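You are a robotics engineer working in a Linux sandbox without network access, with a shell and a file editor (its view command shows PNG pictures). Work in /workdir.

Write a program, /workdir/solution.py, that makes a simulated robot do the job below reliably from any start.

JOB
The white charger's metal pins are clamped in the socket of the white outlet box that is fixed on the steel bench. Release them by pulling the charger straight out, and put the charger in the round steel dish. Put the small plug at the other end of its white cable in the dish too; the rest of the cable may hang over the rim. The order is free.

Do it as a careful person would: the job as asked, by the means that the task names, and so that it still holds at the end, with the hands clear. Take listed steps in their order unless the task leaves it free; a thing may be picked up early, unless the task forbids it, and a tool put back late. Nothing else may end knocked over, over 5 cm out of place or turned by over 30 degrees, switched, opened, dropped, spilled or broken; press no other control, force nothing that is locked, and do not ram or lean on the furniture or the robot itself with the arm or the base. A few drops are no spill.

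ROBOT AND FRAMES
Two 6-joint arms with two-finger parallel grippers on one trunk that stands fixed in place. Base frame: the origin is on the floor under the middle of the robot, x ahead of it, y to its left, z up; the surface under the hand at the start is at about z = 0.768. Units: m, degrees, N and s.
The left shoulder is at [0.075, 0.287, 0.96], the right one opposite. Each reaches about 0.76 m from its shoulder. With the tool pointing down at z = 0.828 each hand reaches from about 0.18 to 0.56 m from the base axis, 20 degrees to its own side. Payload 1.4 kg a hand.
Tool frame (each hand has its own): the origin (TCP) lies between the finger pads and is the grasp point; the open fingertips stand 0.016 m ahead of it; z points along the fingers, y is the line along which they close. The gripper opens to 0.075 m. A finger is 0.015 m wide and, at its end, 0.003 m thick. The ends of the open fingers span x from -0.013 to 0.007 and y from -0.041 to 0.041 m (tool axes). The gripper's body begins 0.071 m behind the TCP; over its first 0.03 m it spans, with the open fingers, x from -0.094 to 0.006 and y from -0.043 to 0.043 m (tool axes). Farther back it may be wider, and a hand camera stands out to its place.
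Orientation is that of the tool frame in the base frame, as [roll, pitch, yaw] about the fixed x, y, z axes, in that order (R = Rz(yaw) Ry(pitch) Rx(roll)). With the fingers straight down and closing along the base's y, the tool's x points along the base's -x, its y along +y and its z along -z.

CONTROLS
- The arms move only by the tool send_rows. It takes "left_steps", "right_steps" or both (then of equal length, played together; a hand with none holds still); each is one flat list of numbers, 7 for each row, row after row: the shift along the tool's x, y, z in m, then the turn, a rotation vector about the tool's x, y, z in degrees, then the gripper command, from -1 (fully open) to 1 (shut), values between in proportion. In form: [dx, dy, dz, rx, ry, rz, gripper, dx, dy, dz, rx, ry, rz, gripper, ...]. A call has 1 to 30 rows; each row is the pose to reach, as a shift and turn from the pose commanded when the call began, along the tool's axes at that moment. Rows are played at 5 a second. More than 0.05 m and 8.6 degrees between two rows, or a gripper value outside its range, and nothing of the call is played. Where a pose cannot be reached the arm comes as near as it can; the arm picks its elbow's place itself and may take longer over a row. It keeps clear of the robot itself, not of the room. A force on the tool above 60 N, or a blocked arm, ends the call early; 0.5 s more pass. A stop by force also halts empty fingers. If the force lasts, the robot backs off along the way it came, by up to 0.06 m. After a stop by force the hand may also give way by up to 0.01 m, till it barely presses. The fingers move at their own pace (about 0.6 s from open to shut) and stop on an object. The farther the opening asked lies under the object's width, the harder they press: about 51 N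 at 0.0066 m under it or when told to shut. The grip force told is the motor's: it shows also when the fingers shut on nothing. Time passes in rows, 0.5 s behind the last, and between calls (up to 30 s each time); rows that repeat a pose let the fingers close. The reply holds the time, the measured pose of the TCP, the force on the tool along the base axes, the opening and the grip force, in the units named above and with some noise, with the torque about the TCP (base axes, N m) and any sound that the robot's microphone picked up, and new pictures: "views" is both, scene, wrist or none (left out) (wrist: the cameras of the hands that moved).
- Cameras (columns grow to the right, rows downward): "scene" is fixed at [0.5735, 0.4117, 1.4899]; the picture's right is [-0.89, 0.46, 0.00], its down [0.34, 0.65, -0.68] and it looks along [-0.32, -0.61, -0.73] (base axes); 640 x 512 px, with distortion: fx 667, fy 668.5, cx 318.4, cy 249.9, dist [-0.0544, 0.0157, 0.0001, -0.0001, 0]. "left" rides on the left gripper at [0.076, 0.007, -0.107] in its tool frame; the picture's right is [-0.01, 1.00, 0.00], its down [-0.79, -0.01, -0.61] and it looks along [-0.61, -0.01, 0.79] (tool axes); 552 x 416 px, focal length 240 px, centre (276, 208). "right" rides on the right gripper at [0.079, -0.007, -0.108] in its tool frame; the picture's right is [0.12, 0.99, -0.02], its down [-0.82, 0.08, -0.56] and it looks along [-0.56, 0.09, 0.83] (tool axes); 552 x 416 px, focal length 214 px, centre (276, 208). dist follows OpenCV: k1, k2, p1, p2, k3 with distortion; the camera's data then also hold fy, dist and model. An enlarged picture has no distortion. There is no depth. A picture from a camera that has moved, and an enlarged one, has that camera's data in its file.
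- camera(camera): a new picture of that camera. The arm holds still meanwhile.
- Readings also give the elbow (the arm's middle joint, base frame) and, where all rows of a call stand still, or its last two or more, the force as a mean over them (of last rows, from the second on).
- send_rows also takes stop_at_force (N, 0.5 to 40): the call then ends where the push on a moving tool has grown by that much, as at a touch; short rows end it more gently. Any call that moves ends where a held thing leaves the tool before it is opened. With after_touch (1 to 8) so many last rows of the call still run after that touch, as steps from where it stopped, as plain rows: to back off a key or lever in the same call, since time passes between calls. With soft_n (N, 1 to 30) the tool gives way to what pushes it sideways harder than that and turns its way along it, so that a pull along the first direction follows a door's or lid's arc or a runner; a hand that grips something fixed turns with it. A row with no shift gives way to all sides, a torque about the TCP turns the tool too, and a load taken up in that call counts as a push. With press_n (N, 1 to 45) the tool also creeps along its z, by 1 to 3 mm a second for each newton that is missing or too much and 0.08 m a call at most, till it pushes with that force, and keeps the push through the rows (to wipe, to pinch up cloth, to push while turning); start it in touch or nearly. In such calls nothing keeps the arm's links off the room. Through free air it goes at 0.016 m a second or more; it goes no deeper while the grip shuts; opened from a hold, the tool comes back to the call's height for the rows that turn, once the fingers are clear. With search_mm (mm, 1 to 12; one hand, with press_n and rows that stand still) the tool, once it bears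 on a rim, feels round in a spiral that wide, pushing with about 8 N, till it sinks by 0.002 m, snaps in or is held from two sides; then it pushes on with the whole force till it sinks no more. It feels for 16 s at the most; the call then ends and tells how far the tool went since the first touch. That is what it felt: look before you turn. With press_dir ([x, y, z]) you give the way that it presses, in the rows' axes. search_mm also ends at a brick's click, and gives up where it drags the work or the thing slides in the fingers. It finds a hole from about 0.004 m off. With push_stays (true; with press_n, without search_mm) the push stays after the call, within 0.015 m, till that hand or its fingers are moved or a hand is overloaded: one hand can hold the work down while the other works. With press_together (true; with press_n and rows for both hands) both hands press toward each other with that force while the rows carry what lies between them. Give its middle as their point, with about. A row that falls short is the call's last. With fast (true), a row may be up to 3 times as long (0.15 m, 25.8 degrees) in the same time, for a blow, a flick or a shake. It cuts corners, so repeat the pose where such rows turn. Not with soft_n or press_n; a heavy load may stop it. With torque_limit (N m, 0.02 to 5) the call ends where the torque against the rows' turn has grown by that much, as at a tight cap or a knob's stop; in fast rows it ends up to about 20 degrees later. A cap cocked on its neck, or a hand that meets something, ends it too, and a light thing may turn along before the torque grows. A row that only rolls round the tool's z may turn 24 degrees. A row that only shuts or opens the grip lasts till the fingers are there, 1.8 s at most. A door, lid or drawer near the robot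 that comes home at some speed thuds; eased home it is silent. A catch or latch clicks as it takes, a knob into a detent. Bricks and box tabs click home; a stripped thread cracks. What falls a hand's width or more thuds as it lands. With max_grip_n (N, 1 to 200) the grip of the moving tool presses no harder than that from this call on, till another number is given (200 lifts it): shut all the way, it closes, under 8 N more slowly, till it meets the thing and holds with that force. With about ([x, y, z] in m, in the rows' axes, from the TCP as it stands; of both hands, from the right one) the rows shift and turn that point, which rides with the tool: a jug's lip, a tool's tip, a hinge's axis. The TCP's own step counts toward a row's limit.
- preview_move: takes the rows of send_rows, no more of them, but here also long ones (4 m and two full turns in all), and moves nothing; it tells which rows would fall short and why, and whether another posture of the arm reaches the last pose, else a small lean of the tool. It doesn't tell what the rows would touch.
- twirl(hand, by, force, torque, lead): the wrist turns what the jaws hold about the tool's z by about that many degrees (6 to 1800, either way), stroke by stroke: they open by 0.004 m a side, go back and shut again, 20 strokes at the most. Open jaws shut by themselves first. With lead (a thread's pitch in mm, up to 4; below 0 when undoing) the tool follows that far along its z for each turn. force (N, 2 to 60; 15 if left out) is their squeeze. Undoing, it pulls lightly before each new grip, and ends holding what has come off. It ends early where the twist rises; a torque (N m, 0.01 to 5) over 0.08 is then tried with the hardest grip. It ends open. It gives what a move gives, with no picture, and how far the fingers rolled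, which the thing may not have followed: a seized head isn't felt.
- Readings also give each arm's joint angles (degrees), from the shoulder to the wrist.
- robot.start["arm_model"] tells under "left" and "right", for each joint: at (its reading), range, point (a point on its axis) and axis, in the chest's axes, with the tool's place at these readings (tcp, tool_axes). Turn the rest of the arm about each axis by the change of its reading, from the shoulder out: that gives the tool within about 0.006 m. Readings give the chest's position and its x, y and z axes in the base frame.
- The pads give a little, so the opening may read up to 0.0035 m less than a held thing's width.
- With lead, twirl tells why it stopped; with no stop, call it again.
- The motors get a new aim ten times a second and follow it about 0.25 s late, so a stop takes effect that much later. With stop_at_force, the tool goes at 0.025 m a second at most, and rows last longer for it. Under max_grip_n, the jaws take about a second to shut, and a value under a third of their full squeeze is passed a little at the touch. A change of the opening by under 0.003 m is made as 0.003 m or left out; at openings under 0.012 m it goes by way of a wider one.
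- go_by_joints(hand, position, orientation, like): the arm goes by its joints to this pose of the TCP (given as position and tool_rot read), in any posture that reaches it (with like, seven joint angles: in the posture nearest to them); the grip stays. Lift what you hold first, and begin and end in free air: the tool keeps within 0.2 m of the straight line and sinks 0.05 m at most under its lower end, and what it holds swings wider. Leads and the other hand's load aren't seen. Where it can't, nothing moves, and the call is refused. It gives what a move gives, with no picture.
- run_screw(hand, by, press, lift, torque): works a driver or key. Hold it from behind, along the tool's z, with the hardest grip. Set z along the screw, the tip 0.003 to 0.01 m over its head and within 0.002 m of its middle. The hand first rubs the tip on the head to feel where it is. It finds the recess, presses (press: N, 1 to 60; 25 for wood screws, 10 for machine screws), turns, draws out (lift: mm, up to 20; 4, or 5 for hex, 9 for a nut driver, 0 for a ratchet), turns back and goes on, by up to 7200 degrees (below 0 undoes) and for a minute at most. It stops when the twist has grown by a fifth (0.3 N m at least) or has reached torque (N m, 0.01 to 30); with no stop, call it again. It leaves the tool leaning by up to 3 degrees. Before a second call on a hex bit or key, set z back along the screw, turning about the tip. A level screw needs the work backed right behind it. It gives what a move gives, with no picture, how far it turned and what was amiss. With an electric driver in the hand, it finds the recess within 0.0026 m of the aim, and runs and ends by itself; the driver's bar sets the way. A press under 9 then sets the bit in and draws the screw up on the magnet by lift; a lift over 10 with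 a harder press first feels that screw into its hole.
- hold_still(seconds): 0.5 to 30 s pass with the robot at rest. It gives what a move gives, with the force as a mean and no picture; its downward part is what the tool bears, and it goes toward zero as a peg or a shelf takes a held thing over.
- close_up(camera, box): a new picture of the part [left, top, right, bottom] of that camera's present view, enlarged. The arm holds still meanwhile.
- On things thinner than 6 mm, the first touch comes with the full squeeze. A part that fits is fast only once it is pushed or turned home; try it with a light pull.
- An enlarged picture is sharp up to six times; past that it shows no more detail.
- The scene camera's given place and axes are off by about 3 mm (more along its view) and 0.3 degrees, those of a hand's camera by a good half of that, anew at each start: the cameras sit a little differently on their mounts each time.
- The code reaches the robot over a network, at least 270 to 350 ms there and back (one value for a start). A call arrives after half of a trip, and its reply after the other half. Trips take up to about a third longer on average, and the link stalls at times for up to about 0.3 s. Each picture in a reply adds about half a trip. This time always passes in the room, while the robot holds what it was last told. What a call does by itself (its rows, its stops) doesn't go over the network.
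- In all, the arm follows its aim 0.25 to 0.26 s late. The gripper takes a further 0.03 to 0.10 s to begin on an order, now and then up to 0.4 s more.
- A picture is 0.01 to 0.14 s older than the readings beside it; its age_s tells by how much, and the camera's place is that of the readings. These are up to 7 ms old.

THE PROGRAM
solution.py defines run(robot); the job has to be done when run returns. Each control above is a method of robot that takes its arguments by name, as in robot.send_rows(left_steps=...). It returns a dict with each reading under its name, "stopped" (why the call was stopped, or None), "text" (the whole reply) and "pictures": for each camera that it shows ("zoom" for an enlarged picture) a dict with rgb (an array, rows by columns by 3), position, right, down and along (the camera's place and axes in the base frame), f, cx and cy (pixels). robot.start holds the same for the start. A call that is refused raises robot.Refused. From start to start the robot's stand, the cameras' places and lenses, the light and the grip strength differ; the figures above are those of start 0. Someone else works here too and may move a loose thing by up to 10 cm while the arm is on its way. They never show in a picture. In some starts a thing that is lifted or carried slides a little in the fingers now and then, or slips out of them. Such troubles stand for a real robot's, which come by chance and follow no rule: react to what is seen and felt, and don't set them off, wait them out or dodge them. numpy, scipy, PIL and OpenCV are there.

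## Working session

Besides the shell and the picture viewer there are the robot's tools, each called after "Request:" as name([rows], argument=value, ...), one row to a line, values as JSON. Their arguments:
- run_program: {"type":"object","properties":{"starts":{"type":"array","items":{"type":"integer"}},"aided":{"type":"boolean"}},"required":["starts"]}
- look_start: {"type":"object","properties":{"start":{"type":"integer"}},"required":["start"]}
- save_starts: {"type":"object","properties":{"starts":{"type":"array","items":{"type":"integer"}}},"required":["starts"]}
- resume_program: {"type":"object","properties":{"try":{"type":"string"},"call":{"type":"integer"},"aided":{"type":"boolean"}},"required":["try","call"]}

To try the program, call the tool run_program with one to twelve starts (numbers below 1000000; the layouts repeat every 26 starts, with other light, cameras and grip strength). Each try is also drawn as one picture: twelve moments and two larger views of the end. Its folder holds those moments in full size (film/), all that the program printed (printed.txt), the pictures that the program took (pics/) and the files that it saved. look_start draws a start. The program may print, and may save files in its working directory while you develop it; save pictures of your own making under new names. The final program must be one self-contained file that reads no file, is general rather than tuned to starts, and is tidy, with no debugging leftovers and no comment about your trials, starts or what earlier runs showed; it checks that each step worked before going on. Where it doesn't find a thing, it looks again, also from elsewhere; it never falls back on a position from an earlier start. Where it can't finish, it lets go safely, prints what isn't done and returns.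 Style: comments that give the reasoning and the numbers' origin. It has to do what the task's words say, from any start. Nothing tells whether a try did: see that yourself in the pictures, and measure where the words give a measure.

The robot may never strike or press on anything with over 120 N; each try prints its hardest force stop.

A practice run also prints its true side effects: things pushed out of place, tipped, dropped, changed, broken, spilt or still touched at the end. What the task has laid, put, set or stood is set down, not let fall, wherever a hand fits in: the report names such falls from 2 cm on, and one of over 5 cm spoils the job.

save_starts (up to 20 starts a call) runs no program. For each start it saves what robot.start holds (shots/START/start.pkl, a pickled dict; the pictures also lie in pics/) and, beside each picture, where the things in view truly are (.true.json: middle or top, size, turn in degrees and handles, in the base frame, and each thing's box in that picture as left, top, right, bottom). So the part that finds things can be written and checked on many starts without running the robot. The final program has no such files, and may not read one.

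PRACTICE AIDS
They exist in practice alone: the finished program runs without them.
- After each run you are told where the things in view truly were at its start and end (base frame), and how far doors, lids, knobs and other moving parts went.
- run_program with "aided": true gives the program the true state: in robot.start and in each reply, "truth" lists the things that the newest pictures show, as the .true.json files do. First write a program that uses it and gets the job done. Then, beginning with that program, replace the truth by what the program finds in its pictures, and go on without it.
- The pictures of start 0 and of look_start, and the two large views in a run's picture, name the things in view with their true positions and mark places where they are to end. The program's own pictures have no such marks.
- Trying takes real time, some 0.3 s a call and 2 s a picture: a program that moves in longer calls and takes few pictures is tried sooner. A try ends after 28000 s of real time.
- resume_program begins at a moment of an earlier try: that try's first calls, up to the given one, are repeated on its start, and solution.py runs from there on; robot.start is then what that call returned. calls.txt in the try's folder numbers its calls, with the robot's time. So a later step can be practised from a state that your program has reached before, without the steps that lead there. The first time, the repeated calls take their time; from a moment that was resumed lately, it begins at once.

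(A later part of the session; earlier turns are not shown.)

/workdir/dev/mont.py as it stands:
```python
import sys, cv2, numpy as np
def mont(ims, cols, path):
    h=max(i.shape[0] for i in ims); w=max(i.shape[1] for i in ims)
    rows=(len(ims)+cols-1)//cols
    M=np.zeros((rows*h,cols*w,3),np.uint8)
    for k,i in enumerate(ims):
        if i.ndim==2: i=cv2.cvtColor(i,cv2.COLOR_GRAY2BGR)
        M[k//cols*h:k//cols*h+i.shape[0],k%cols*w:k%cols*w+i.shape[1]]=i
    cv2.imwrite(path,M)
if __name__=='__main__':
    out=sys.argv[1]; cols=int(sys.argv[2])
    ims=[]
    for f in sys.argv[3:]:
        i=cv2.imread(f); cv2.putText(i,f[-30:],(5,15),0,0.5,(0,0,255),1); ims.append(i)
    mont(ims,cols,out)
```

View /workdir/dev/m.png

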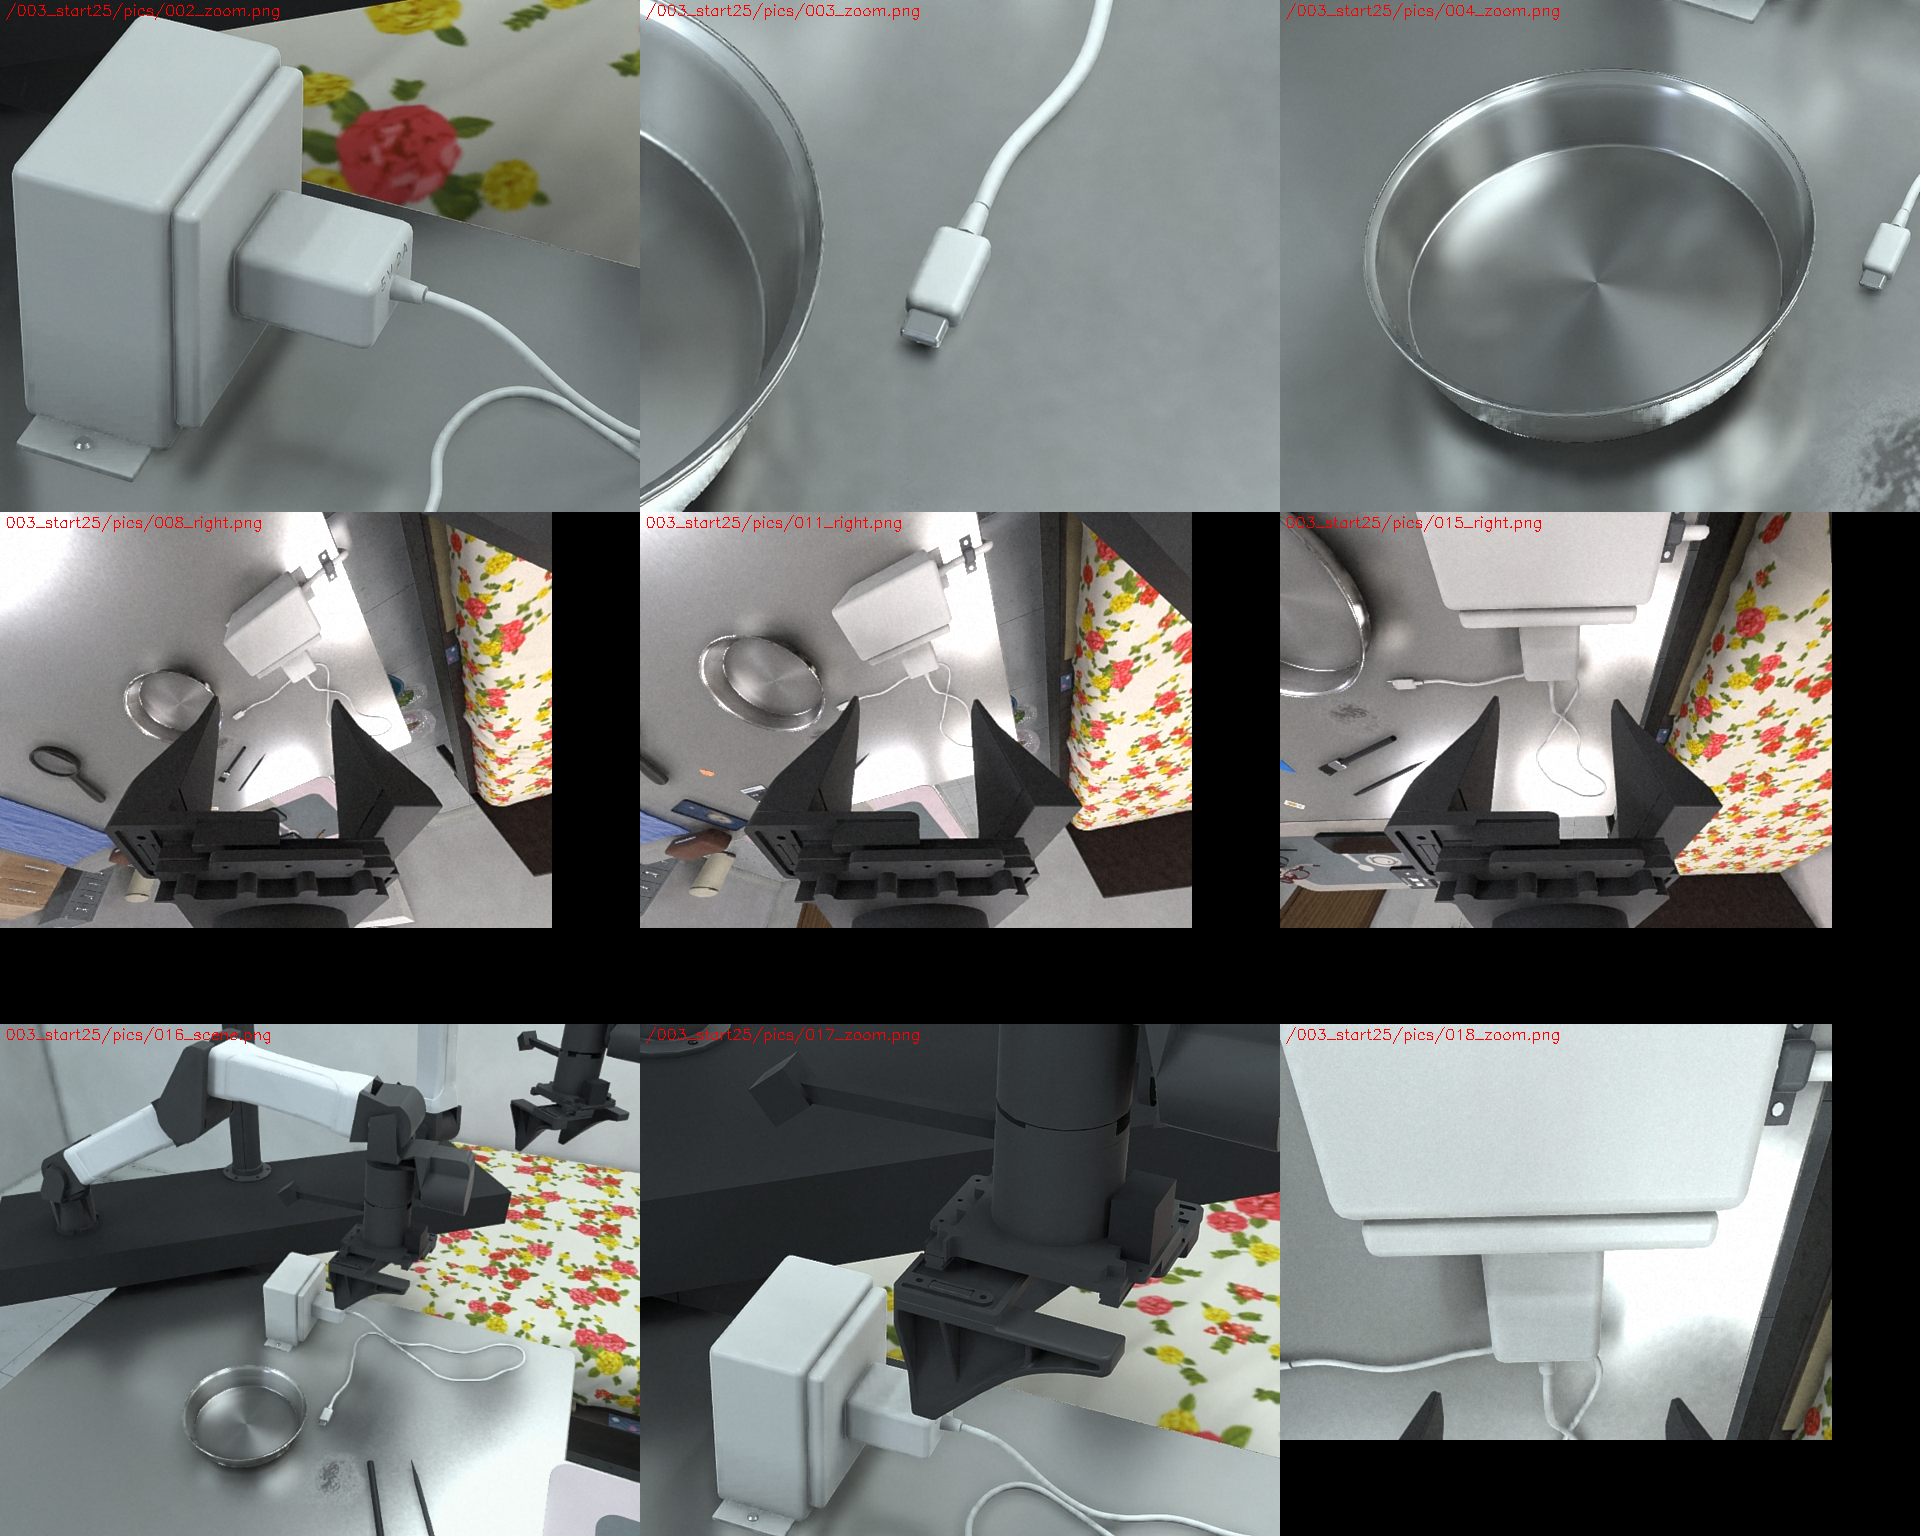

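```bash
cd /workdir && cat > dev/geo.py <<'E'
import numpy as np, pickle, cv2, json
from scipy.spatial.transform import Rotation as Rot
def proj(p,P):
    d=np.asarray(P,float)-p['position']; z=d@p['along']; x=d@p['right']/z; y=d@p['down']/z
    if 'dist' in p:
        k1,k2,p1,p2,k3=p['dist']; r=x*x+y*y; g=1+k1*r+k2*r*r+k3*r**3
        x,y=x*g+2*p1*x*y+p2*(r+2*x*x), y*g+p1*(r+2*y*y)+2*p2*x*y
    return np.stack([p['cx']+p['f']*x,p['cy']+p.get('fy',p['f'])*y],-1)
def ray(p,u):
    return p['along']+p['right']*(u[0]-p['cx'])/p['f']+p['down']*(u[1]-p['cy'])/p.get('fy',p['f'])
def onplane(p,u,n,P0):
    r=ray(p,u); return p['position']+r*((np.array(P0)-p['position'])@n)/(r@n)
def truth(s):
    T={}
    for c in ['left','right','scene']:
        for t in json.load(open(f'/workdir/shots/{s}/pics/000_{c}.true.json'))['things']: T[t['name']]=t
    return T
E
python3 - <<'E'
import sys; sys.path.insert(0,'dev')
from geo import *
np.set_printoptions(precision=4,suppress=True)
L=pickle.load(open('runs/003_start25/log.pkl','rb'))
p=L[2][2]['pictures']['zoom']
c=np.array([0.333,0.036,0.82]); y=np.radians(50); a=np.array([np.cos(y),np.sin(y),0]); s=np.array([-np.sin(y),np.cos(y),0]); z=np.array([0,0,1.])
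M=np.array([a,s,z])
def f(u,n,off): return M@(onplane(p,u,n,c+n*off)-c)
print('charger top',[f(u,z,0.013) for u in [(236,252),(280,188),(414,222),(377,288)]])
for h in (0.045,0.048,0.05): print('box top',h,[f(u,z,h) for u in [(11,166),(140,12),(282,48),(166,208)]],'plate',[f(u,z,h-0.003) for u in [(174,213),(196,218),(304,70),(283,65)]])
print('foot',[f(u,z,-0.052) for u in [(17,450),(132,481),(30,413),(170,451)]])
p=L[3][2]['pictures']['zoom']
c=np.array([0.482,-0.014,0.7715]); y=np.radians(-128+90); a=np.array([np.cos(y),np.sin(y),0]); s=np.array([-np.sin(y),np.cos(y),0]);M=np.array([a,s,z])
print('plug',[f((u[0]-640,u[1]),z,0.002) for u in [(904,298),(940,223),(992,235),(958,312),(900,330),(936,340),(978,205)]])
# finger
r=L[13][2]; print(r.keys())
r=L[12][2]; c=np.array(r['right_position']); R=Rot.from_euler('xyz',r['right_tool_rot'],degrees=True).as_matrix(); M=R.T
p=L[15][2]['pictures']['zoom']
for u in [(913,1417),(945,1419),(985,1395),(1030,1378),(1070,1371),(1112,1376),(1124,1345),(897,1310),(908,1370)]:
    print(u,f((u[0]-640,u[1]-1024),R[:,1],-0.04),f((u[0]-640,u[1]-1024),R[:,1],-0.05))
E
python3 -c "
import cv2
i=cv2.imread('/workdir/runs/003_start25/pics/017_zoom.png')[150:430,200:580]
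i=cv2.resize(cv2.convertScaleAbs(i,alpha=2.5),None,fx=2.5,fy=2.5,interpolation=cv2.INTER_CUBIC); cv2.imwrite('/workdir/dev/m.png',i)"; pip list 2>/dev/null
```

```text
charger top [array([-0.0192, -0.0226,  0.013 ]), array([-0.0193,  0.012 ,  0.013 ]), array([0.0248, 0.0121, 0.013 ]), array([ 0.0259, -0.022 ,  0.013 ])]
box top 0.045 [array([-0.0798, -0.0482,  0.045 ]), array([-0.0798,  0.0409,  0.045 ]), array([-0.0305,  0.0398,  0.045 ]), array([-0.0296, -0.0488,  0.045 ])] plate [array([-0.0282, -0.0465,  0.042 ]), array([-0.0214, -0.0462,  0.042 ]), array([-0.0212,  0.0353,  0.042 ]), array([-0.0283,  0.0353,  0.042 ])]
box top 0.048 [array([-0.0778, -0.0517,  0.048 ]), array([-0.0778,  0.0368,  0.048 ]), array([-0.0288,  0.0357,  0.048 ]), array([-0.0279, -0.0523,  0.048 ])] plate [array([-0.0265, -0.05  ,  0.045 ]), array([-0.0197, -0.0497,  0.045 ]), array([-0.0196,  0.0313,  0.045 ]), array([-0.0266,  0.0313,  0.045 ])]
box top 0.05 [array([-0.0765, -0.0541,  0.05  ]), array([-0.0765,  0.0341,  0.05  ]), array([-0.0277,  0.033 ,  0.05  ]), array([-0.0268, -0.0547,  0.05  ])] plate [array([-0.0254, -0.0524,  0.047 ]), array([-0.0186, -0.0521,  0.047 ]), array([-0.0185,  0.0286,  0.047 ]), array([-0.0255,  0.0286,  0.047 ])]
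foot [array([-0.0752, -0.0645, -0.052 ]), array([-0.0366, -0.0632, -0.052 ]), array([-0.0793, -0.0477, -0.052 ]), array([-0.0315, -0.0464, -0.052 ])]
plug [array([ 0.0157, -0.0065,  0.002 ]), array([-0.0048, -0.0066,  0.002 ]), array([-0.0055,  0.0041,  0.002 ]), array([0.0152, 0.0046, 0.002 ]), array([ 0.0234, -0.0044,  0.002 ]), array([0.0232, 0.003 , 0.002 ]), array([-0.0119, -0.0012,  0.002 ])]
dict_keys(['stopped', 'text', 'taken', 'truth', 'pictures'])
(913, 1417) [ 0.007  -0.04    0.0237] [ 0.0033 -0.05    0.015 ]
(945, 1419) [-0.0089 -0.04    0.0197] [-0.0123 -0.05    0.0112]
(985, 1395) [-0.0275 -0.04   -0.0004] [-0.0306 -0.05   -0.0086]
(1030, 1378) [-0.0479 -0.04   -0.0164] [-0.0506 -0.05   -0.0244]
(1070, 1371) [-0.0656 -0.04   -0.0258] [-0.068  -0.05   -0.0336]
(1112, 1376) [-0.0844 -0.04   -0.0288] [-0.0864 -0.05   -0.0365]
(1124, 1345) [-0.0879 -0.04   -0.0466] [-0.0899 -0.05   -0.054 ]
(897, 1310) [ 0.0165 -0.04   -0.0354] [ 0.0127 -0.05   -0.043 ]
(908, 1370) [ 0.0102 -0.04   -0.0032] [ 0.0065 -0.05   -0.0114]
```

View /workdir/dev/m.png

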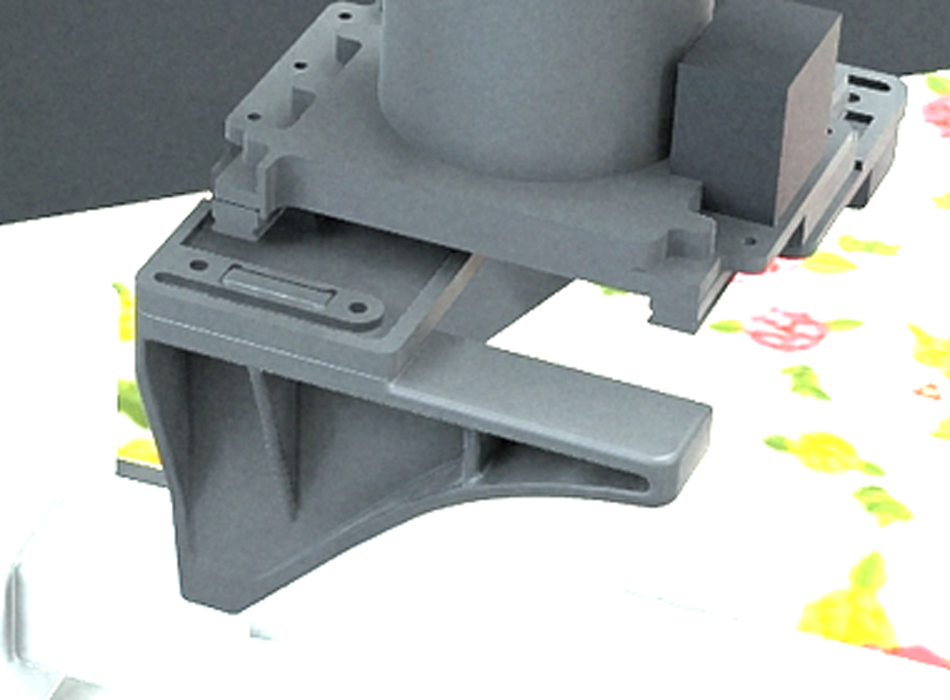

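```bash
cd /workdir && cat > dev/kin.py <<'E'
import numpy as np
from scipy.spatial.transform import Rotation as Rot
def turn(axis,deg):
    a=np.asarray(axis,float); t=np.radians(deg); K=np.array([[0,-a[2],a[1]],[a[2],0,-a[0]],[-a[1],a[0],0]])
    return np.eye(3)+np.sin(t)*K+(1-np.cos(t))*K@K
def tool(yaw,tilt=0,side=0):
    return turn([0,0,1],yaw)@turn([1,0,0],side)@turn([0,1,0],-tilt)@np.diag([-1.,1,-1])
class Kin:
    def __init__(s,start,h):
        m=start['arm_model'][h]; u=[i for i,a in enumerate(m['axis']) if np.any(a)]; s.u=u
        C=np.array(start['chest axes']); o=np.array(start['chest position'])
        s.at=np.array(m['at'])[u]; s.rng=np.array(m['range'])[u]; s.pt=np.array(m['point'])[u]@C+o; s.ax=np.array(m['axis'])[u]@C
        s.ax/=np.linalg.norm(s.ax,axis=1)[:,None]
        s.tcp=np.array(m['tcp'])@C+o; s.R=(np.array(m['tool_axes'])@C).T
    def fk(s,q):
        R=np.eye(3); t=np.zeros(3); A=[];P=[]
        for a,p,d in zip(s.ax,s.pt,q-s.at):
            A.append(R@a);P.append(R@p+t); r=turn(a,d); t=t+R@(p-r@p); R=R@r
        p=R@s.tcp+t; A=np.array(A)
        return p,R@s.R,np.vstack([np.cross(A,p-np.array(P)).T,0.2*A.T])
    def ik(s,P,R,q=None):
        q=np.array([0,45,60,70,90,0.]) if q is None else q.copy()
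        for i in range(40):
            p,r,J=s.fk(q); e=np.r_[P-p,0.2*Rot.from_matrix(R@r.T).as_rotvec()]
            if np.linalg.norm(e)<3e-4: 
                q[5]=(q[5]+180)%360-180
                return q,np.minimum(q-s.rng[:,0],s.rng[:,1]-q).min()
            d=np.degrees(J.T@np.linalg.solve(J@J.T+1e-4*np.eye(6),e)); q=q+d*min(1,25/np.abs(d).max()); q[2]=max(q[2],0)
        return q,-99
E
python3 - <<'E'
import sys; sys.path.insert(0,'dev')
from geo import *; from kin import *
np.set_printoptions(precision=3,suppress=True,linewidth=200)
L=pickle.load(open('runs/003_start25/log.pkl','rb')); k=Kin(L[0][2],'right')
for n,a,r in L:
    if 'right_position' in r: print(k.fk(np.array(r['right_joint angles'])[k.u])[0]-r['right_position'],end=' ')
print()
for s in [0,3,5,7,23,6,10,13,14,15,16,18,22]:
    d=pickle.load(open(f'shots/{s}/start.pkl','rb')); T=truth(s); c=np.array(T['white charger']['centre']); yaw=T['white charger']['yaw']-90; a=turn([0,0,1],yaw)[:,0]; D=np.array(T['steel parts dish']['centre'])
    for h in ['left','right']:
        k=Kin(d,h)
        for rev in [0,1]:
            out=[]
            for tilt in ([0,10,20] if not rev else [30,40,50]):
                R=tool(yaw+180*rev,tilt); az=np.degrees(np.arctan2(*(D-k.pt[0])[[1,0]]))
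                m=[k.ik(P,R)[1] for P in (c,c+[0,0,0.05],c+a*0.05)]+[k.ik(D+[0,0,z],tool(az,tilt))[1] for z in (0,0.06)]
                out.append((tilt,[int(x) for x in m]))
            if max(o[1][0] for o in out)>0: print(s,h,rev,out)
E
```

```text
[ 0. -0. -0.] [ 0.    -0.001 -0.   ] [-0. -0.  0.] [-0. -0.  0.] [ 0. -0. -0.] [-0. -0.  0.] [ 0.    -0.001  0.   ] [-0. -0. -0.] 
0 left 0 [(0, [36, 26, 34, -99, -99]), (10, [32, 26, 36, -99, -99]), (20, [28, 26, 35, -99, -99])]
0 left 1 [(30, [18, 18, 10, -99, -99]), (40, [12, 12, 4, 54, 50]), (50, [4, 4, -3, 60, 66])]
0 right 0 [(0, [26, 17, 9, 28, 18]), (10, [43, 34, 34, 47, 36]), (20, [60, 50, 53, 64, 53])]
3 left 0 [(0, [29, 20, 27, -99, -99]), (10, [30, 21, 30, -99, -99]), (20, [29, 21, 32, -99, -99])]
3 left 1 [(30, [17, 13, 10, -99, -99]), (40, [12, 8, 4, -99, -99]), (50, [4, 0, -4, 48, 48])]
3 right 0 [(0, [25, 16, -99, 20, 8]), (10, [43, 34, 32, 42, 31]), (20, [60, 50, 52, 61, 50])]
5 left 0 [(0, [30, 30, 38, -99, -99]), (10, [26, 26, 34, -99, -99]), (20, [21, 21, 29, -99, -99])]
5 left 1 [(30, [24, 24, 16, 41, 30]), (40, [18, 18, 9, 58, 61]), (50, [11, 11, 1, 63, 70])]
5 right 0 [(0, [23, 14, -99, 18, 5]), (10, [42, 32, 30, 41, 30]), (20, [59, 49, 51, 60, 49])]
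7 left 0 [(0, [27, 24, 33, -99, -99]), (10, [23, 22, 30, -99, -99]), (20, [18, 18, 25, -99, -99])]
7 left 1 [(30, [28, 24, 21, -99, -99]), (40, [23, 23, 15, 36, 26]), (50, [17, 17, 8, 54, 58])]
7 right 0 [(0, [38, 28, 30, 39, 28]), (10, [52, 42, 46, 54, 43]), (20, [56, 56, 62, 62, 58])]
23 left 0 [(0, [31, 28, 36, -99, -99]), (10, [27, 27, 34, -99, -99]), (20, [22, 22, 30, -99, -99])]
23 left 1 [(30, [24, 24, 16, -99, -99]), (40, [18, 18, 9, 54, 50]), (50, [11, 11, 2, 60, 66])]
23 right 0 [(0, [20, 9, -99, -99, -99]), (10, [39, 30, 26, 35, 24]), (20, [57, 47, 48, 55, 45])]
6 left 0 [(0, [27, 18, 15, -99, -99]), (10, [43, 33, 35, 31, 18]), (20, [58, 48, 52, 52, 41])]
10 left 0 [(0, [24, 15, 3, 31, 20]), (10, [42, 32, 32, 48, 37]), (20, [58, 49, 51, 65, 53])]
13 left 0 [(0, [-99, -99, -99, -99, -99]), (10, [29, 18, -99, 26, 9]), (20, [49, 39, 37, 49, 38])]
14 left 1 [(30, [59, 49, 67, 37, 21]), (40, [75, 70, 69, 59, 59]), (50, [73, 76, 58, 64, 71])]
14 right 0 [(0, [22, 22, 29, -99, -99]), (10, [17, 17, 25, -99, -99]), (20, [12, 12, 20, -99, -99])]
14 right 1 [(30, [34, 32, 25, 37, 20]), (40, [29, 29, 20, 59, 58]), (50, [24, 24, 13, 64, 71])]
15 left 1 [(30, [64, 55, 72, 47, 39]), (40, [76, 74, 65, 60, 65]), (50, [68, 71, 54, 64, 71])]
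15 right 0 [(0, [15, 15, 21, -99, -99]), (10, [12, 11, 18, -99, -99]), (20, [7, 2, 13, -99, -99])]
15 right 1 [(30, [36, 27, 33, -99, -99]), (40, [39, 30, 31, -99, -99]), (50, [36, 33, 27, 25, -99])]
16 left 1 [(30, [66, 56, 71, 61, 51]), (40, [74, 75, 59, 68, 72]), (50, [62, 65, 48, 72, 79])]
16 right 0 [(0, [19, 19, 26, -99, -99]), (10, [15, 15, 22, -99, -99]), (20, [10, 10, 17, -99, -99])]
16 right 1 [(30, [37, 31, 29, -99, -99]), (40, [33, 32, 24, 44, 36]), (50, [29, 29, 18, 57, 62])]
18 left 1 [(30, [70, 60, 62, 67, 56]), (40, [64, 69, 51, 73, 76]), (50, [53, 57, 40, 68, 71])]
18 right 0 [(0, [21, 21, 28, -99, -99]), (10, [18, 18, 24, -99, -99]), (20, [13, 12, 20, -99, -99])]
18 right 1 [(30, [34, 26, 27, -99, -99]), (40, [30, 26, 22, 16, -99]), (50, [26, 25, 16, 51, 51])]
22 left 1 [(30, [57, 48, 67, -99, -99]), (40, [70, 69, 74, 52, 49]), (50, [74, 80, 62, 58, 65])]
22 right 0 [(0, [20, 20, 27, -99, -99]), (10, [16, 16, 23, -99, -99]), (20, [11, 11, 18, -99, -99])]
22 right 1 [(30, [36, 36, 27, 40, 30]), (40, [32, 32, 22, 58, 61]), (50, [26, 26, 15, 63, 70])]
```

```bash
cd /workdir && python3 - <<'E'
import sys; sys.path.insert(0,'dev')
from geo import *
np.set_printoptions(precision=3,suppress=True,linewidth=200)
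A=[]
for s in range(40):
    d=pickle.load(open(f'shots/{s}/start.pkl','rb'))
    for h in ['left','right']:
        p=d['pictures'][h]; R=Rot.from_euler('xyz',d[h+'_tool_rot'],degrees=True).as_matrix()
        A.append(np.r_[R.T@(p['position']-d[h+'_position']),R.T@p['along'],R.T@p['right'],p['f'],proj(p,d[h+'_position']),p['rgb'].shape[:2],'dist' in p])
A=np.array(A); print(A.min(0)); print(A.max(0)); print(A.mean(0)); print(A.std(0))
print(set((pickle.load(open(f'shots/{s}/start.pkl','rb'))['pictures']['scene'].get('model'),pickle.load(open(f'shots/{s}/start.pkl','rb'))['pictures']['scene']['rgb'].shape) for s in range(40)))
E
python3 dev/mont.py dev/m.png 3 shots/{14,15,22,6,13,10}/pics/000_left.png
```

```text
[  0.076  -0.013  -0.112  -0.671  -0.131   0.739  -0.201   0.979  -0.094 206.9   249.03  183.594 416.    552.      0.   ]
[  0.089   0.013  -0.105  -0.543   0.132   0.839   0.197   1.      0.098 262.8   295.755 231.1   416.    552.      0.   ]
[  0.082   0.     -0.109  -0.6     0.003   0.796   0.004   0.993  -0.001 234.625 274.164 208.078 416.    552.      0.   ]
[ 0.004  0.007  0.002  0.037  0.065  0.028  0.106  0.005  0.045 16.244 10.672 11.935  0.     0.     0.   ]
{('radial', (512, 640, 3))}
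```

View /workdir/dev/m.png

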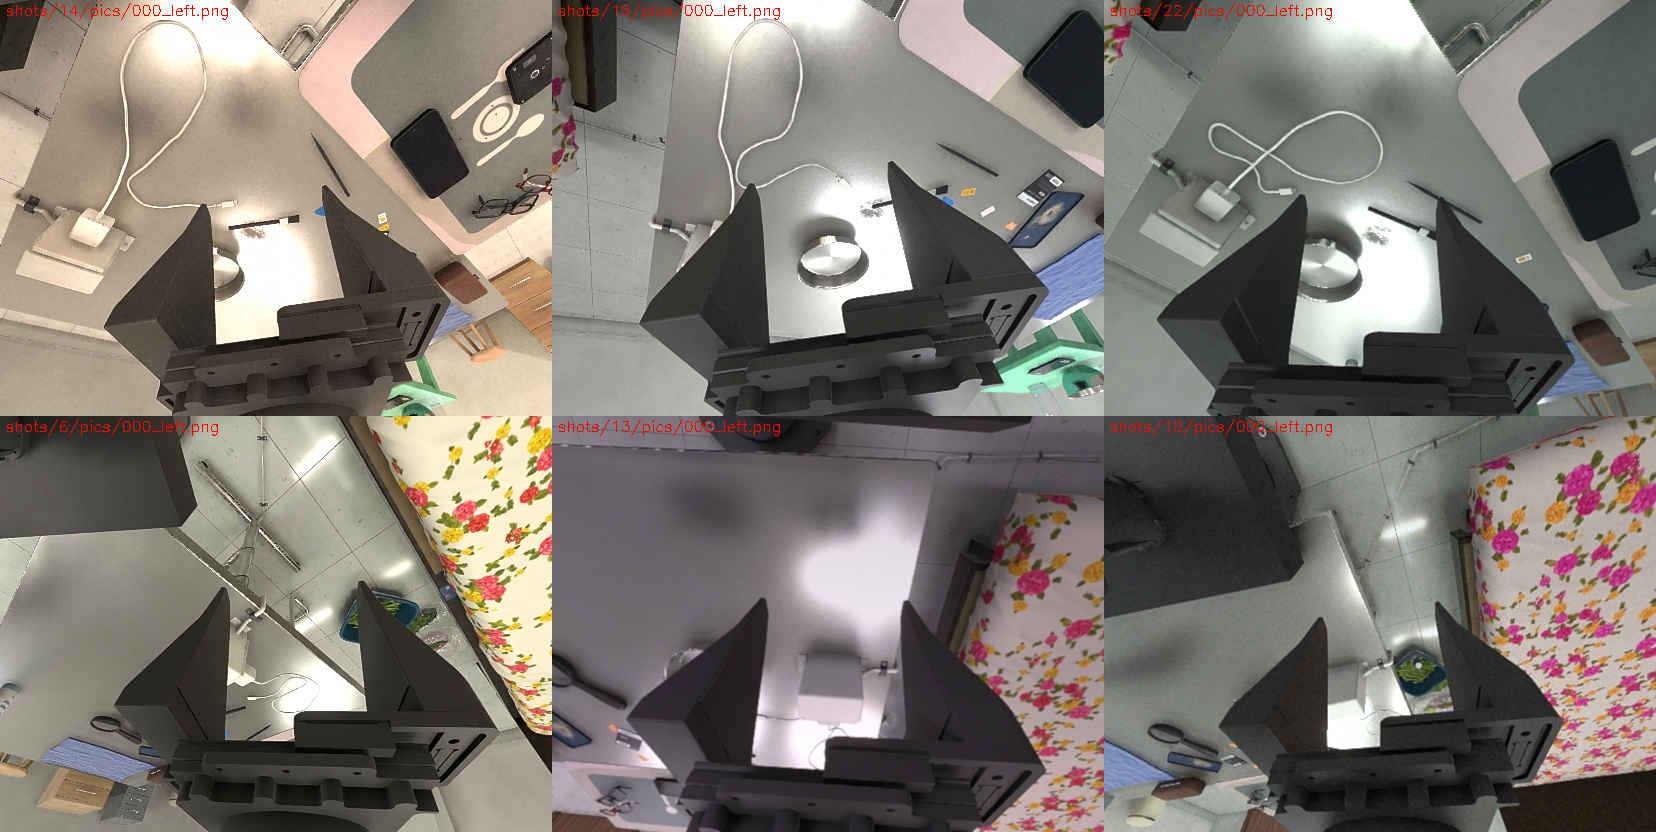

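```bash
cd /workdir && cat dev/kin.py > solution.py && cat >> solution.py <<'E'
import pickle, cv2
np.set_printoptions(precision=4,suppress=True,linewidth=200)
def proj(p, P):
    d=np.asarray(P)-p['position']; z=d@p['along']
    return np.array([p['cx']+p['f']*(d@p['right'])/z, p['cy']+p.get('fy',p['f'])*(d@p['down'])/z])
class W:
    def __init__(s,robot):
        s.r=robot; s.last=robot.start; s.log=[('start',{},robot.start)]; s.g={'left':-1,'right':-1}; s.T={t['name']:t for t in robot.start['truth']}
    def call(s,name,**k):
        r=getattr(s.r,name)(**k); s.log.append((name,k,r))
        if 'left_position' in r: s.last=r
        s.T.update({t['name']:t for t in r['truth']})
        return r
    def pose(s,h): return np.array(s.last[h+'_position']), Rot.from_euler('xyz',s.last[h+'_tool_rot'],degrees=True).as_matrix()
    def move(s,h,P,R,step=0.03,hold=3,tag='',**k):
        p,r=s.pose(h); d=r.T@(np.array(P)-p); w=Rot.from_matrix(r.T@R).as_rotvec(degrees=True)
        n=int(max(np.ceil(np.linalg.norm(d)/step),np.ceil(np.linalg.norm(w)/7),1))
        rows=[]
        for i in (list(range(1,n+1))+[n]*hold)[:30]: rows+= [*map(float,d*i/n),*map(float,w*i/n),s.g[h]]
        o=s.call('send_rows',**{h+'_steps':rows},**k)
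        p,r=s.pose(h); print(len(s.log)-1,tag,h,'t',o['time'],p,'err',np.round((p-P)*1000,1),np.round(Rot.from_matrix(r@R.T).as_rotvec(degrees=True),1),o[h+'_contact_force'],o[h+'_grip_width'],o[h+'_grip_force'],o['stopped'])
        return o
    def shift(s,h,d,**k):
        p,r=s.pose(h); return s.move(h,p+d,r,**k)
    def grip(s,h,wd,**k):
        s.g[h]=1-2*wd/0.075; return s.shift(h,np.zeros(3),**k)
def run(robot):
    w=W(robot)
    try:
        T=w.T; sc=robot.start['pictures']['scene']; Z=np.array([0,0,1.])
        def zoom(P,half):
            u=proj(sc,P); half=half*sc['f']/((P-sc['position'])@sc['along']); u=np.clip(u,[half*1.25,half],[639-half*1.25,511-half])
            r=w.call('close_up',camera='scene',box=[int(u[0]-half*1.25),int(u[1]-half),int(u[0]+half*1.25),int(u[1]+half)])
        def show(): print('   TRUE',[(n[-7:],T[n]['centre'],T[n]['yaw'],T[n]['tilt'],T[n]['foot_top_z']) for n in('white charger','charging plug','steel parts dish')])
        c=np.array(T['white charger']['centre']); yaw=(T['white charger']['yaw']-90)%360; a=turn(Z,yaw)[:,0]; z0=c[2]-0.052
        if yaw>100: h='left'; hd=yaw-180; tilt=40; off=0.009
        else: h='left' if c[1]>0.2 else 'right'; hd=yaw; tilt=15; off=0.003
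        o='left' if h=='right' else 'right'; sg={'left':1,'right':-1}; K=Kin(robot.start,h)
        w.move(o,[0.28,0.42*sg[o],1.0],tool(0,10))
        w.move(h,[0.28,0.32*sg[h],1.0],tool(0,10))
        zoom(c,0.1); zoom(np.array(T['charging plug']['centre']),0.12)
        R=tool(hd,tilt); G=c+a*off+Z*0.007
        for k in range(2): w.move(h,G+a*0.025+Z*0.06,R,tag='pre',**({'views':'wrist'} if k else {}))
        for k in range(3): w.move(h,G,R,tag='at',step=0.015,**({'views':'wrist'} if k==2 else {}))
        w.grip(h,0,tag='shut'); zoom(c,0.1); show()
        for k in range(4): w.shift(h,a*0.012,step=0.004,tag='pull',hold=0)
        w.call('camera',camera=h); show()
        w.shift(h,Z*0.06)
        w.call('camera',camera='scene'); show()
        D=np.array(T['steel parts dish']['centre']); D[2]=z0; az=np.degrees(np.arctan2(*(D-K.pt[0])[[1,0]]))
        while K.ik(D+Z*0.1,tool(az,tilt))[1]<20: tilt+=2
        R=tool(az,tilt); print('tilt',tilt)
        for k in range(2): w.move(h,D+Z*0.1,R,tag='over',**({'views':'wrist'} if k else {}))
        w.move(h,D+Z*0.045,R,tag='low')
        for k in range(8): w.shift(h,-Z*0.004,hold=0,tag='down')
        zoom(D,0.12); show()
        w.grip(h,0.05); w.shift(h,Z*0.09,step=0.015,views='both'); show(); zoom(D,0.12)
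        p=np.array(T['charging plug']['centre']); py=T['charging plug']['yaw']+90
        best=None
        for hh in [h]:
          for rev in (0,180):
            for tl in (10,20,30):
              for sd in (0,10,-10,20,-20,28,-28):
                m=min(K.ik(p+Z*zz,tool(py+rev,tl,sd))[1] for zz in (0.01,0.06))
                if m>10 and (best is None or abs(sd)*2+tl-m*.1<best[0]): best=(abs(sd)*2+tl-m*.1,py+rev,tl,sd)
        print(best); R=tool(*best[1:]); tip=np.array([-0.003,0,0.016]); G=p-R@tip
        w.g[h]=1-2*0.035/0.075
        w.move(h,G+Z*0.08,R,tag='pre',views='wrist')
        for k in range(2): w.move(h,G+Z*0.02,R,tag='pre',**({'views':'wrist'} if k else {}))
        for k in range(7): w.shift(h,-Z*0.004,hold=0,tag='down')
        w.grip(h,0,views='wrist'); zoom(p,0.06); show()
        w.shift(h,Z*0.09,step=0.015,views='wrist'); show()
        R=tool(az,tilt); Q=D+turn(Z,az)[:,1]*-0.037
        for k in range(2): w.move(h,Q+Z*0.1,R,tag='over',**({'views':'both'} if k else {}))
        w.move(h,Q+Z*0.04,R,tag='low')
        for k in range(5): w.shift(h,-Z*0.004,hold=0,tag='down')
        zoom(D,0.12); show()
        w.grip(h,0.022); w.shift(h,Z*0.09,step=0.015,views='wrist'); show()
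        w.move(h,[0.28,0.32*sg[h],1.0],tool(0,10),views='scene'); zoom(D,0.12); show()
    finally:
        pickle.dump(w.log,open('log.pkl','wb'))
E
```

```text
(no output)
```

Request:
run_program(starts=[25,14,13], aided=true)

```text
start 25: the program ran to its end; ended at 94 s after 59 calls; force stops 0; side effects: none; picture: runs/004_start25/film.png
truly, at the start (base frame, m): white charger middle [0.333, 0.036, 0.82], turned 140.0 degrees; steel parts dish middle [0.474, -0.114, 0.788], turned 140.0 degrees; charging plug middle [0.482, -0.014, 0.772], turned -128.0 degrees; white charging lead middle [0.421, 0.148, 0.774]; black pry stick middle [0.652, 0.045, 0.772], turned 169.0 degrees; small dust brush middle [0.63, -0.004, 0.772], turned -14.0 degrees
truly, at the end (base frame, m): white charger middle [0.337, 0.036, 0.82], turned 134.0 degrees; steel parts dish middle [0.484, -0.133, 0.788], turned 140.0 degrees; charging plug middle [0.503, -0.139, 0.788], turned -81.0 degrees; spray button middle [0.601, -0.504, 0.892], slid to -0.0 (shut 0.0, open 0.005); screen cleaner bottle middle [0.601, -0.504, 0.823], turned 141.0 degrees
truly, parts that move: spray button slides from 0 (shut) to 5 (open) mm: -0 at the start, -0 to -0 on the way, -0 at the end
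44  right t 69.3 [ 0.4697 -0.0169  0.7857] err [-6.2 -6.  -0.4] [-1.4  1.2  0.3] [2.8, 1.4, 5.4] 0.0104 51.7 None
   TRUE [('charger', [0.337, 0.036, 0.82], 134.0, 91, [0.806, 0.833]), ('ng plug', [0.476, -0.02, 0.772], -132.0, 90, [0.768, 0.775]), ('ts dish', [0.484, -0.133, 0.788], 140.0, 0, [0.768, 0.807])]
46  right t 72.5 [ 0.4721 -0.0149  0.859 ] err [  2.4   2.  -16.7] [ 0.3 -0.5 -0.1] [-1.3, -1.6, -1.4] 0.0104 51.9 None
   TRUE [('charger', [0.337, 0.036, 0.82], 134.0, 91, [0.806, 0.833]), ('ng plug', [0.48, -0.017, 0.843], -132.0, 90, [0.84, 0.846]), ('ts dish', [0.484, -0.133, 0.788], 140.0, 0, [0.768, 0.807])]
47 over right t 75.9 [ 0.4873 -0.1455  0.8626] err [-1.9  2.2 -5.4] [ 0.4  0.7 -0.3] [1.0, 0.5, -0.9] 0.0104 52.3 None
48 over right t 77.5 [ 0.4883 -0.1464  0.8678] err [-0.9  1.3 -0.2] [ 0.5 -0.1  0.1] [5.0, 1.9, -0.4] 0.0104 51.9 None
49 low right t 79.7 [ 0.4931 -0.1457  0.8203] err [ 3.9  2.  12.3] [ 0.6 -1.1  0. ] [0.4, -0.1, 1.6] 0.0104 52.4 None
50 down right t 80.7 [ 0.4927 -0.146   0.8171] err [-0.4 -0.3  0.8] [ 0.  -0.   0.1] [0.3, 1.2, 1.9] 0.0104 51.6 None
51 down right t 81.7 [ 0.4927 -0.1461  0.8127] err [ 0.  -0.1 -0.4] [0. 0. 0.] [-0.3, 0.4, 1.5] 0.0104 52.3 None
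52 down right t 82.7 [ 0.4928 -0.1458  0.808 ] err [ 0.1  0.3 -0.7] [-0.   0.1 -0. ] [-1.3, -0.7, 1.3] 0.0104 51.9 None
53 down right t 83.8 [ 0.4933 -0.1458  0.8058] err [0.5 0.  1.8] [ 0.1 -0.2  0. ] [1.7, 1.0, 1.8] 0.0104 51.3 None
54 down right t 84.8 [ 0.4934 -0.1459  0.8013] err [ 0.1 -0.1 -0.5] [0. 0. 0.] [0.6, 0.7, 2.7] 0.0104 51.6 None
   TRUE [('charger', [0.337, 0.036, 0.82], 134.0, 91, [0.806, 0.833]), ('ng plug', [0.499, -0.14, 0.791], -70.0, 97, [0.786, 0.797]), ('ts dish', [0.484, -0.133, 0.788], 140.0, 0, [0.768, 0.807])]
56  right t 87.2 [ 0.4929 -0.1459  0.8003] err [-0.5  0.  -1. ] [-0.2  0.1 -0. ] [-2.4, -0.7, 1.3] 0.0223 0.0 None
57  right t 89.8 [ 0.4906 -0.1476  0.8761] err [ -2.3  -1.7 -14.2] [-0.7  1.7  0. ] [-0.1, 0.9, -2.3] 0.0223 0.0 None
   TRUE [('charger', [0.337, 0.036, 0.82], 134.0, 91, [0.806, 0.833]), ('ng plug', [0.503, -0.139, 0.788], -81.0, 73, [0.78, 0.796]), ('ts dish', [0.484, -0.133, 0.788], 140.0, 0, [0.768, 0.807])]
58  right t 93.4 [ 0.2824 -0.3214  1.0039] err [ 2.4 -1.4  3.9] [-0.1 -1.5 -0.2] [2.5, 0.4, 2.2] 0.0223 0.1 None
   TRUE [('charger', [0.337, 0.036, 0.82], 134.0, 91, [0.806, 0.833]), ('ng plug', [0.503, -0.139, 0.788], -81.0, 73, [0.78, 0.796]), ('ts dish', [0.484, -0.133, 0.788], 140.0, 0, [0.768, 0.807])]

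start 14: the program ran to its end; ended at 99 s after 59 calls; force stops 0; side effects: none; picture: runs/004_start14/film.png
truly, at the start (base frame, m): white charger middle [0.41, -0.114, 0.827], turned -140.0 degrees; steel parts dish middle [0.581, 0.001, 0.796], turned -140.0 degrees; charging plug middle [0.441, 0.075, 0.779], turned -3.0 degrees; white charging lead middle [0.317, 0.007, 0.781]; black pry stick middle [0.41, 0.26, 0.778], turned -153.0 degrees; small dust brush middle [0.499, 0.13, 0.779], turned 86.0 degrees; blue opening pick middle [0.495, 0.247, 0.776], turned -122.0 degrees; green phone middle [0.427, 0.435, 0.782], turned 128.0 degrees; white sim card middle [0.547, 0.367, 0.776], turned -74.0 degrees; yellow sim card middle [0.577, 0.372, 0.776], turned -155.0 degrees; new phone battery middle [0.612, 0.352, 0.778], turned -104.0 degrees
truly, at the end (base frame, m): white charger middle [0.6, 0.002, 0.802], turned -106.0 degrees; steel parts dish middle [0.581, 0.001, 0.796], turned -140.0 degrees; charging plug middle [0.583, -0.042, 0.804], turned 62.0 degrees; black pry stick middle [0.41, 0.26, 0.778], turned -153.0 degrees; green phone middle [0.427, 0.435, 0.782], turned 128.0 degrees; blue opening pick middle [0.495, 0.247, 0.776], turned -122.0 degrees; table mat middle [0.376, 0.544, 0.776], turned -140.0 degrees; white sim card middle [0.547, 0.367, 0.776], turned -74.0 degrees; small dust brush middle [0.499, 0.13, 0.779], turned 86.0 degrees; yellow sim card middle [0.577, 0.372, 0.776], turned -155.0 degrees; new phone battery middle [0.612, 0.352, 0.778], turned -104.0 degrees
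5 None
44  left t 70.9 [0.4394 0.0812 0.7904] err [-1.8  0.1  0. ] [0.  0.1 0.2] [1.6, -1.3, 5.1] 0.0105 54.9 None
   TRUE [('charger', [0.593, -0.006, 0.803], -117.0, 87, [0.789, 0.818]), ('ng plug', [0.441, 0.075, 0.779], -6.0, 90, [0.776, 0.782]), ('ts dish', [0.581, 0.001, 0.796], -140.0, 0, [0.776, 0.817])]
46  left t 74.3 [0.4367 0.0834 0.8607] err [ -2.7   2.2 -19.7] [ 0.8  1.3 -0.1] [0.0, 0.5, -1.2] 0.0105 53.8 None
   TRUE [('charger', [0.592, -0.006, 0.802], -117.0, 90, [0.789, 0.815]), ('ng plug', [0.438, 0.077, 0.848], -6.0, 91, [0.844, 0.851]), ('ts dish', [0.581, 0.001, 0.796], -140.0, 0, [0.776, 0.817])]
47 over left t 78.1 [ 0.5614 -0.0305  0.8897] err [-1.2  0.6 14.7] [-0.4 -0.6 -0.6] [-6.0, 5.2, -0.3] 0.0105 53.8 None
48 over left t 79.8 [ 0.5635 -0.0316  0.8754] err [ 0.9 -0.5  0.4] [ 0.4 -0.2  0.2] [-5.1, 4.0, -1.2] 0.0105 54.0 None
49 low left t 82.2 [ 0.5676 -0.0341  0.8234] err [ 5.  -3.   8.4] [-0.4 -1.2  0.2] [1.1, -0.4, 1.9] 0.0105 53.9 None
50 down left t 83.2 [ 0.5687 -0.0338  0.8193] err [ 1.1  0.3 -0.1] [-0.2 -0.1  0. ] [0.4, -0.4, 3.3] 0.0105 53.7 None
51 down left t 84.3 [ 0.5684 -0.0333  0.8159] err [-0.3  0.5  0.6] [0.1 0.  0.1] [-5.0, 3.4, 2.6] 0.0105 54.0 None
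52 down left t 85.4 [ 0.5687 -0.035   0.813 ] err [ 0.3 -1.7  1.1] [-0.2 -0.1 -0.2] [0.9, -0.6, 2.0] 0.0105 53.7 None
53 down left t 86.5 [ 0.5691 -0.0357  0.8104] err [ 0.4 -0.7  1.4] [-0.1 -0.2 -0. ] [1.7, -1.5, 3.3] 0.0105 54.0 None
54 down left t 87.7 [ 0.5702 -0.0366  0.8103] err [ 1.1 -0.9  3.9] [-0.2 -0.3  0.1] [4.6, -3.5, 4.0] 0.0105 54.3 None
   TRUE [('charger', [0.593, -0.006, 0.802], -115.0, 90, [0.789, 0.815]), ('ng plug', [0.586, -0.043, 0.801], 62.0, 55, [0.788, 0.814]), ('ts dish', [0.581, 0.001, 0.796], -140.0, 0, [0.776, 0.817])]
56  left t 90.2 [ 0.5724 -0.0362  0.8104] err [2.2 0.4 0.1] [-0.2 -0.6  0.1] [2.5, -2.4, 3.5] 0.0224 0.1 None
57  left t 92.8 [ 0.5664 -0.0321  0.8687] err [ -6.    4.1 -31.7] [ 1.7  2.8 -0.1] [-0.8, 0.8, -2.8] 0.0224 0.0 None
   TRUE [('charger', [0.6, 0.002, 0.802], -106.0, 90, [0.789, 0.815]), ('ng plug', [0.583, -0.042, 0.804], 62.0, 40, [0.788, 0.819]), ('ts dish', [0.581, 0.001, 0.796], -140.0, 0, [0.775, 0.817])]
58  left t 97.7 [0.2811 0.3199 1.0052] err [ 1.1 -0.1  5.2] [-0.8 -0.8 -0. ] [1.9, -1.0, 2.3] 0.0224 0.2 None
   TRUE [('charger', [0.6, 0.002, 0.802], -106.0, 90, [0.789, 0.815]), ('ng plug', [0.583, -0.042, 0.804], 62.0, 40, [0.788, 0.819]), ('ts dish', [0.581, 0.001, 0.796], -140.0, 0, [0.775, 0.817])]

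start 13: the program ran to its end; ended at 102 s after 59 calls; force stops 2, the hardest at 60 N; side effects: charger is still touched; picture: runs/004_start13/film.png
truly, at the start (base frame, m): white charger middle [0.549, 0.3, 0.828], turned 92.0 degrees; steel parts dish middle [0.531, 0.094, 0.797], turned 92.0 degrees; charging plug middle [0.647, 0.162, 0.779], turned 175.0 degrees; spray button middle [0.272, -0.233, 0.899], slid to -0.0 (shut 0.0, open 0.005); screen cleaner bottle middle [0.272, -0.233, 0.831], turned 85.0 degrees; magnifying glass middle [0.596, -0.188, 0.785], turned -127.0 degrees
truly, at the end (base frame, m): white charger middle [0.276, 0.316, 0.991], turned 102.0 degrees; steel parts dish middle [0.528, 0.096, 0.797], turned 87.0 degrees; charging plug middle [0.451, 0.223, 0.779], turned 99.0 degrees; spray button middle [0.272, -0.233, 0.899], slid to -0.0 (shut 0.0, open 0.005); screen cleaner bottle middle [0.272, -0.233, 0.831], turned 85.0 degrees; white charging lead middle [0.469, 0.261, 0.819]; magnifying glass middle [0.596, -0.188, 0.785], turned -127.0 degrees
truly, parts that move: spray button slides from 0 (shut) to 5 (open) mm: -0 at the start, -0 to -0 on the way, -0 at the end
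0.8145] err [ 1.7 -0.3  3.5] [-0.2 -0.4 -0. ] [-0.2, 3.0, 6.7] 0.042 50.1 None
44  left t 75.7 [0.643  0.1629 0.8145] err [0. 0. 0.] [0. 0. 0.] [-1.4, 2.5, 5.6] 0.0419 50.0 None
   TRUE [('charger', [0.622, 0.183, 0.796], 4.0, 95, [0.777, 0.815]), ('ng plug', [0.658, 0.141, 0.779], -178.0, 90, [0.776, 0.782]), ('ts dish', [0.528, 0.096, 0.797], 86.0, 0, [0.776, 0.819])]
46  left t 79.0 [0.635  0.1582 0.8752] err [ -8.   -4.7 -29.3] [-0.3  3.3 -1.2] [-0.6, 0.7, 0.2] 0.0417 48.5 None
   TRUE [('charger', [0.606, 0.179, 0.855], 3.0, 94, [0.838, 0.873]), ('ng plug', [0.653, 0.139, 0.779], -180.0, 90, [0.776, 0.782]), ('ts dish', [0.528, 0.096, 0.797], 87.0, 0, [0.776, 0.819])]
47 over left t 83.1 [0.5146 0.058  0.863 ] err [ -1.6  -2.1 -13. ] [-0.1  1.4 -0.4] [6.4, -2.6, -0.1] 0.0413 47.1 None
48 over left t 84.8 [0.5142 0.0605 0.8717] err [-2.   0.4 -4.3] [ 0.6  0.8 -0. ] [1.6, -0.7, -2.5] 0.0413 45.9 None
49 low left t 87.0 [0.5168 0.0577 0.8246] err [ 0.6 -2.4  8.6] [-0.5 -1.   0.3] [3.6, -2.3, -1.3] 0.0411 44.8 None
50 down left t 88.0 [0.5179 0.0572 0.8239] err [ 1.1 -0.5  3.3] [-0.1 -0.3  0. ] [4.0, -1.8, 0.0] 0.041 44.8 None
51 down left t 89.1 [0.5186 0.0568 0.8231] err [ 0.7 -0.4  3.2] [-0.  -0.1 -0. ] [0.9, -0.1, 0.0] 0.041 44.8 None
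52 down left t 90.1 [0.5204 0.0558 0.8223] err [ 1.8 -1.   3.2] [-0.3 -0.4  0.1] [2.0, -0.7, 0.7] 0.0409 45.2 None
53 down left t 91.2 [0.5199 0.0563 0.8186] err [-0.5  0.5  0.3] [0. 0. 0.] [2.7, -2.8, 2.6] 0.0409 44.0 None
54 down left t 92.3 [0.5202 0.0565 0.818 ] err [0.3 0.2 3.4] [0. 0. 0.] [-1.6, 0.4, 1.9] 0.0408 43.9 None
   TRUE [('charger', [0.508, 0.074, 0.807], 79.0, 97, [0.789, 0.825]), ('ng plug', [0.653, 0.139, 0.779], -180.0, 90, [0.776, 0.782]), ('ts dish', [0.528, 0.096, 0.797], 87.0, 0, [0.776, 0.819])]
56  left t 94.5 [0.5202 0.0565 0.8181] err [0.  0.  0.1] [0. 0. 0.] [0.2, 0.6, 1.3] 0.0407 43.5 None
57  left t 97.1 [0.5212 0.058  0.9057] err [ 1.   1.5 -2.4] [ 0.1 -0.4 -0.4] [0.3, -0.3, -0.3] 0.0406 43.2 None
   TRUE [('charger', [0.504, 0.076, 0.894], 79.0, 97, [0.876, 0.912]), ('ng plug', [0.653, 0.139, 0.779], -180.0, 90, [0.776, 0.782]), ('ts dish', [0.528, 0.096, 0.797], 87.0, 0, [0.776, 0.819])]
58  left t 101.4 [0.2795 0.3174 0.9976] err [-0.5 -2.6 -2.4] [0.5 0.4 0.2] [1.4, -1.2, 1.0] 0.0404 41.8 None
   TRUE [('charger', [0.276, 0.316, 0.991], 102.0, 104, [0.969, 1.013]), ('ng plug', [0.451, 0.223, 0.779], 99.0, 90, [0.776, 0.782]), ('ts dish', [0.528, 0.096, 0.797], 87.0, 0, [0.776, 0.819])]
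```

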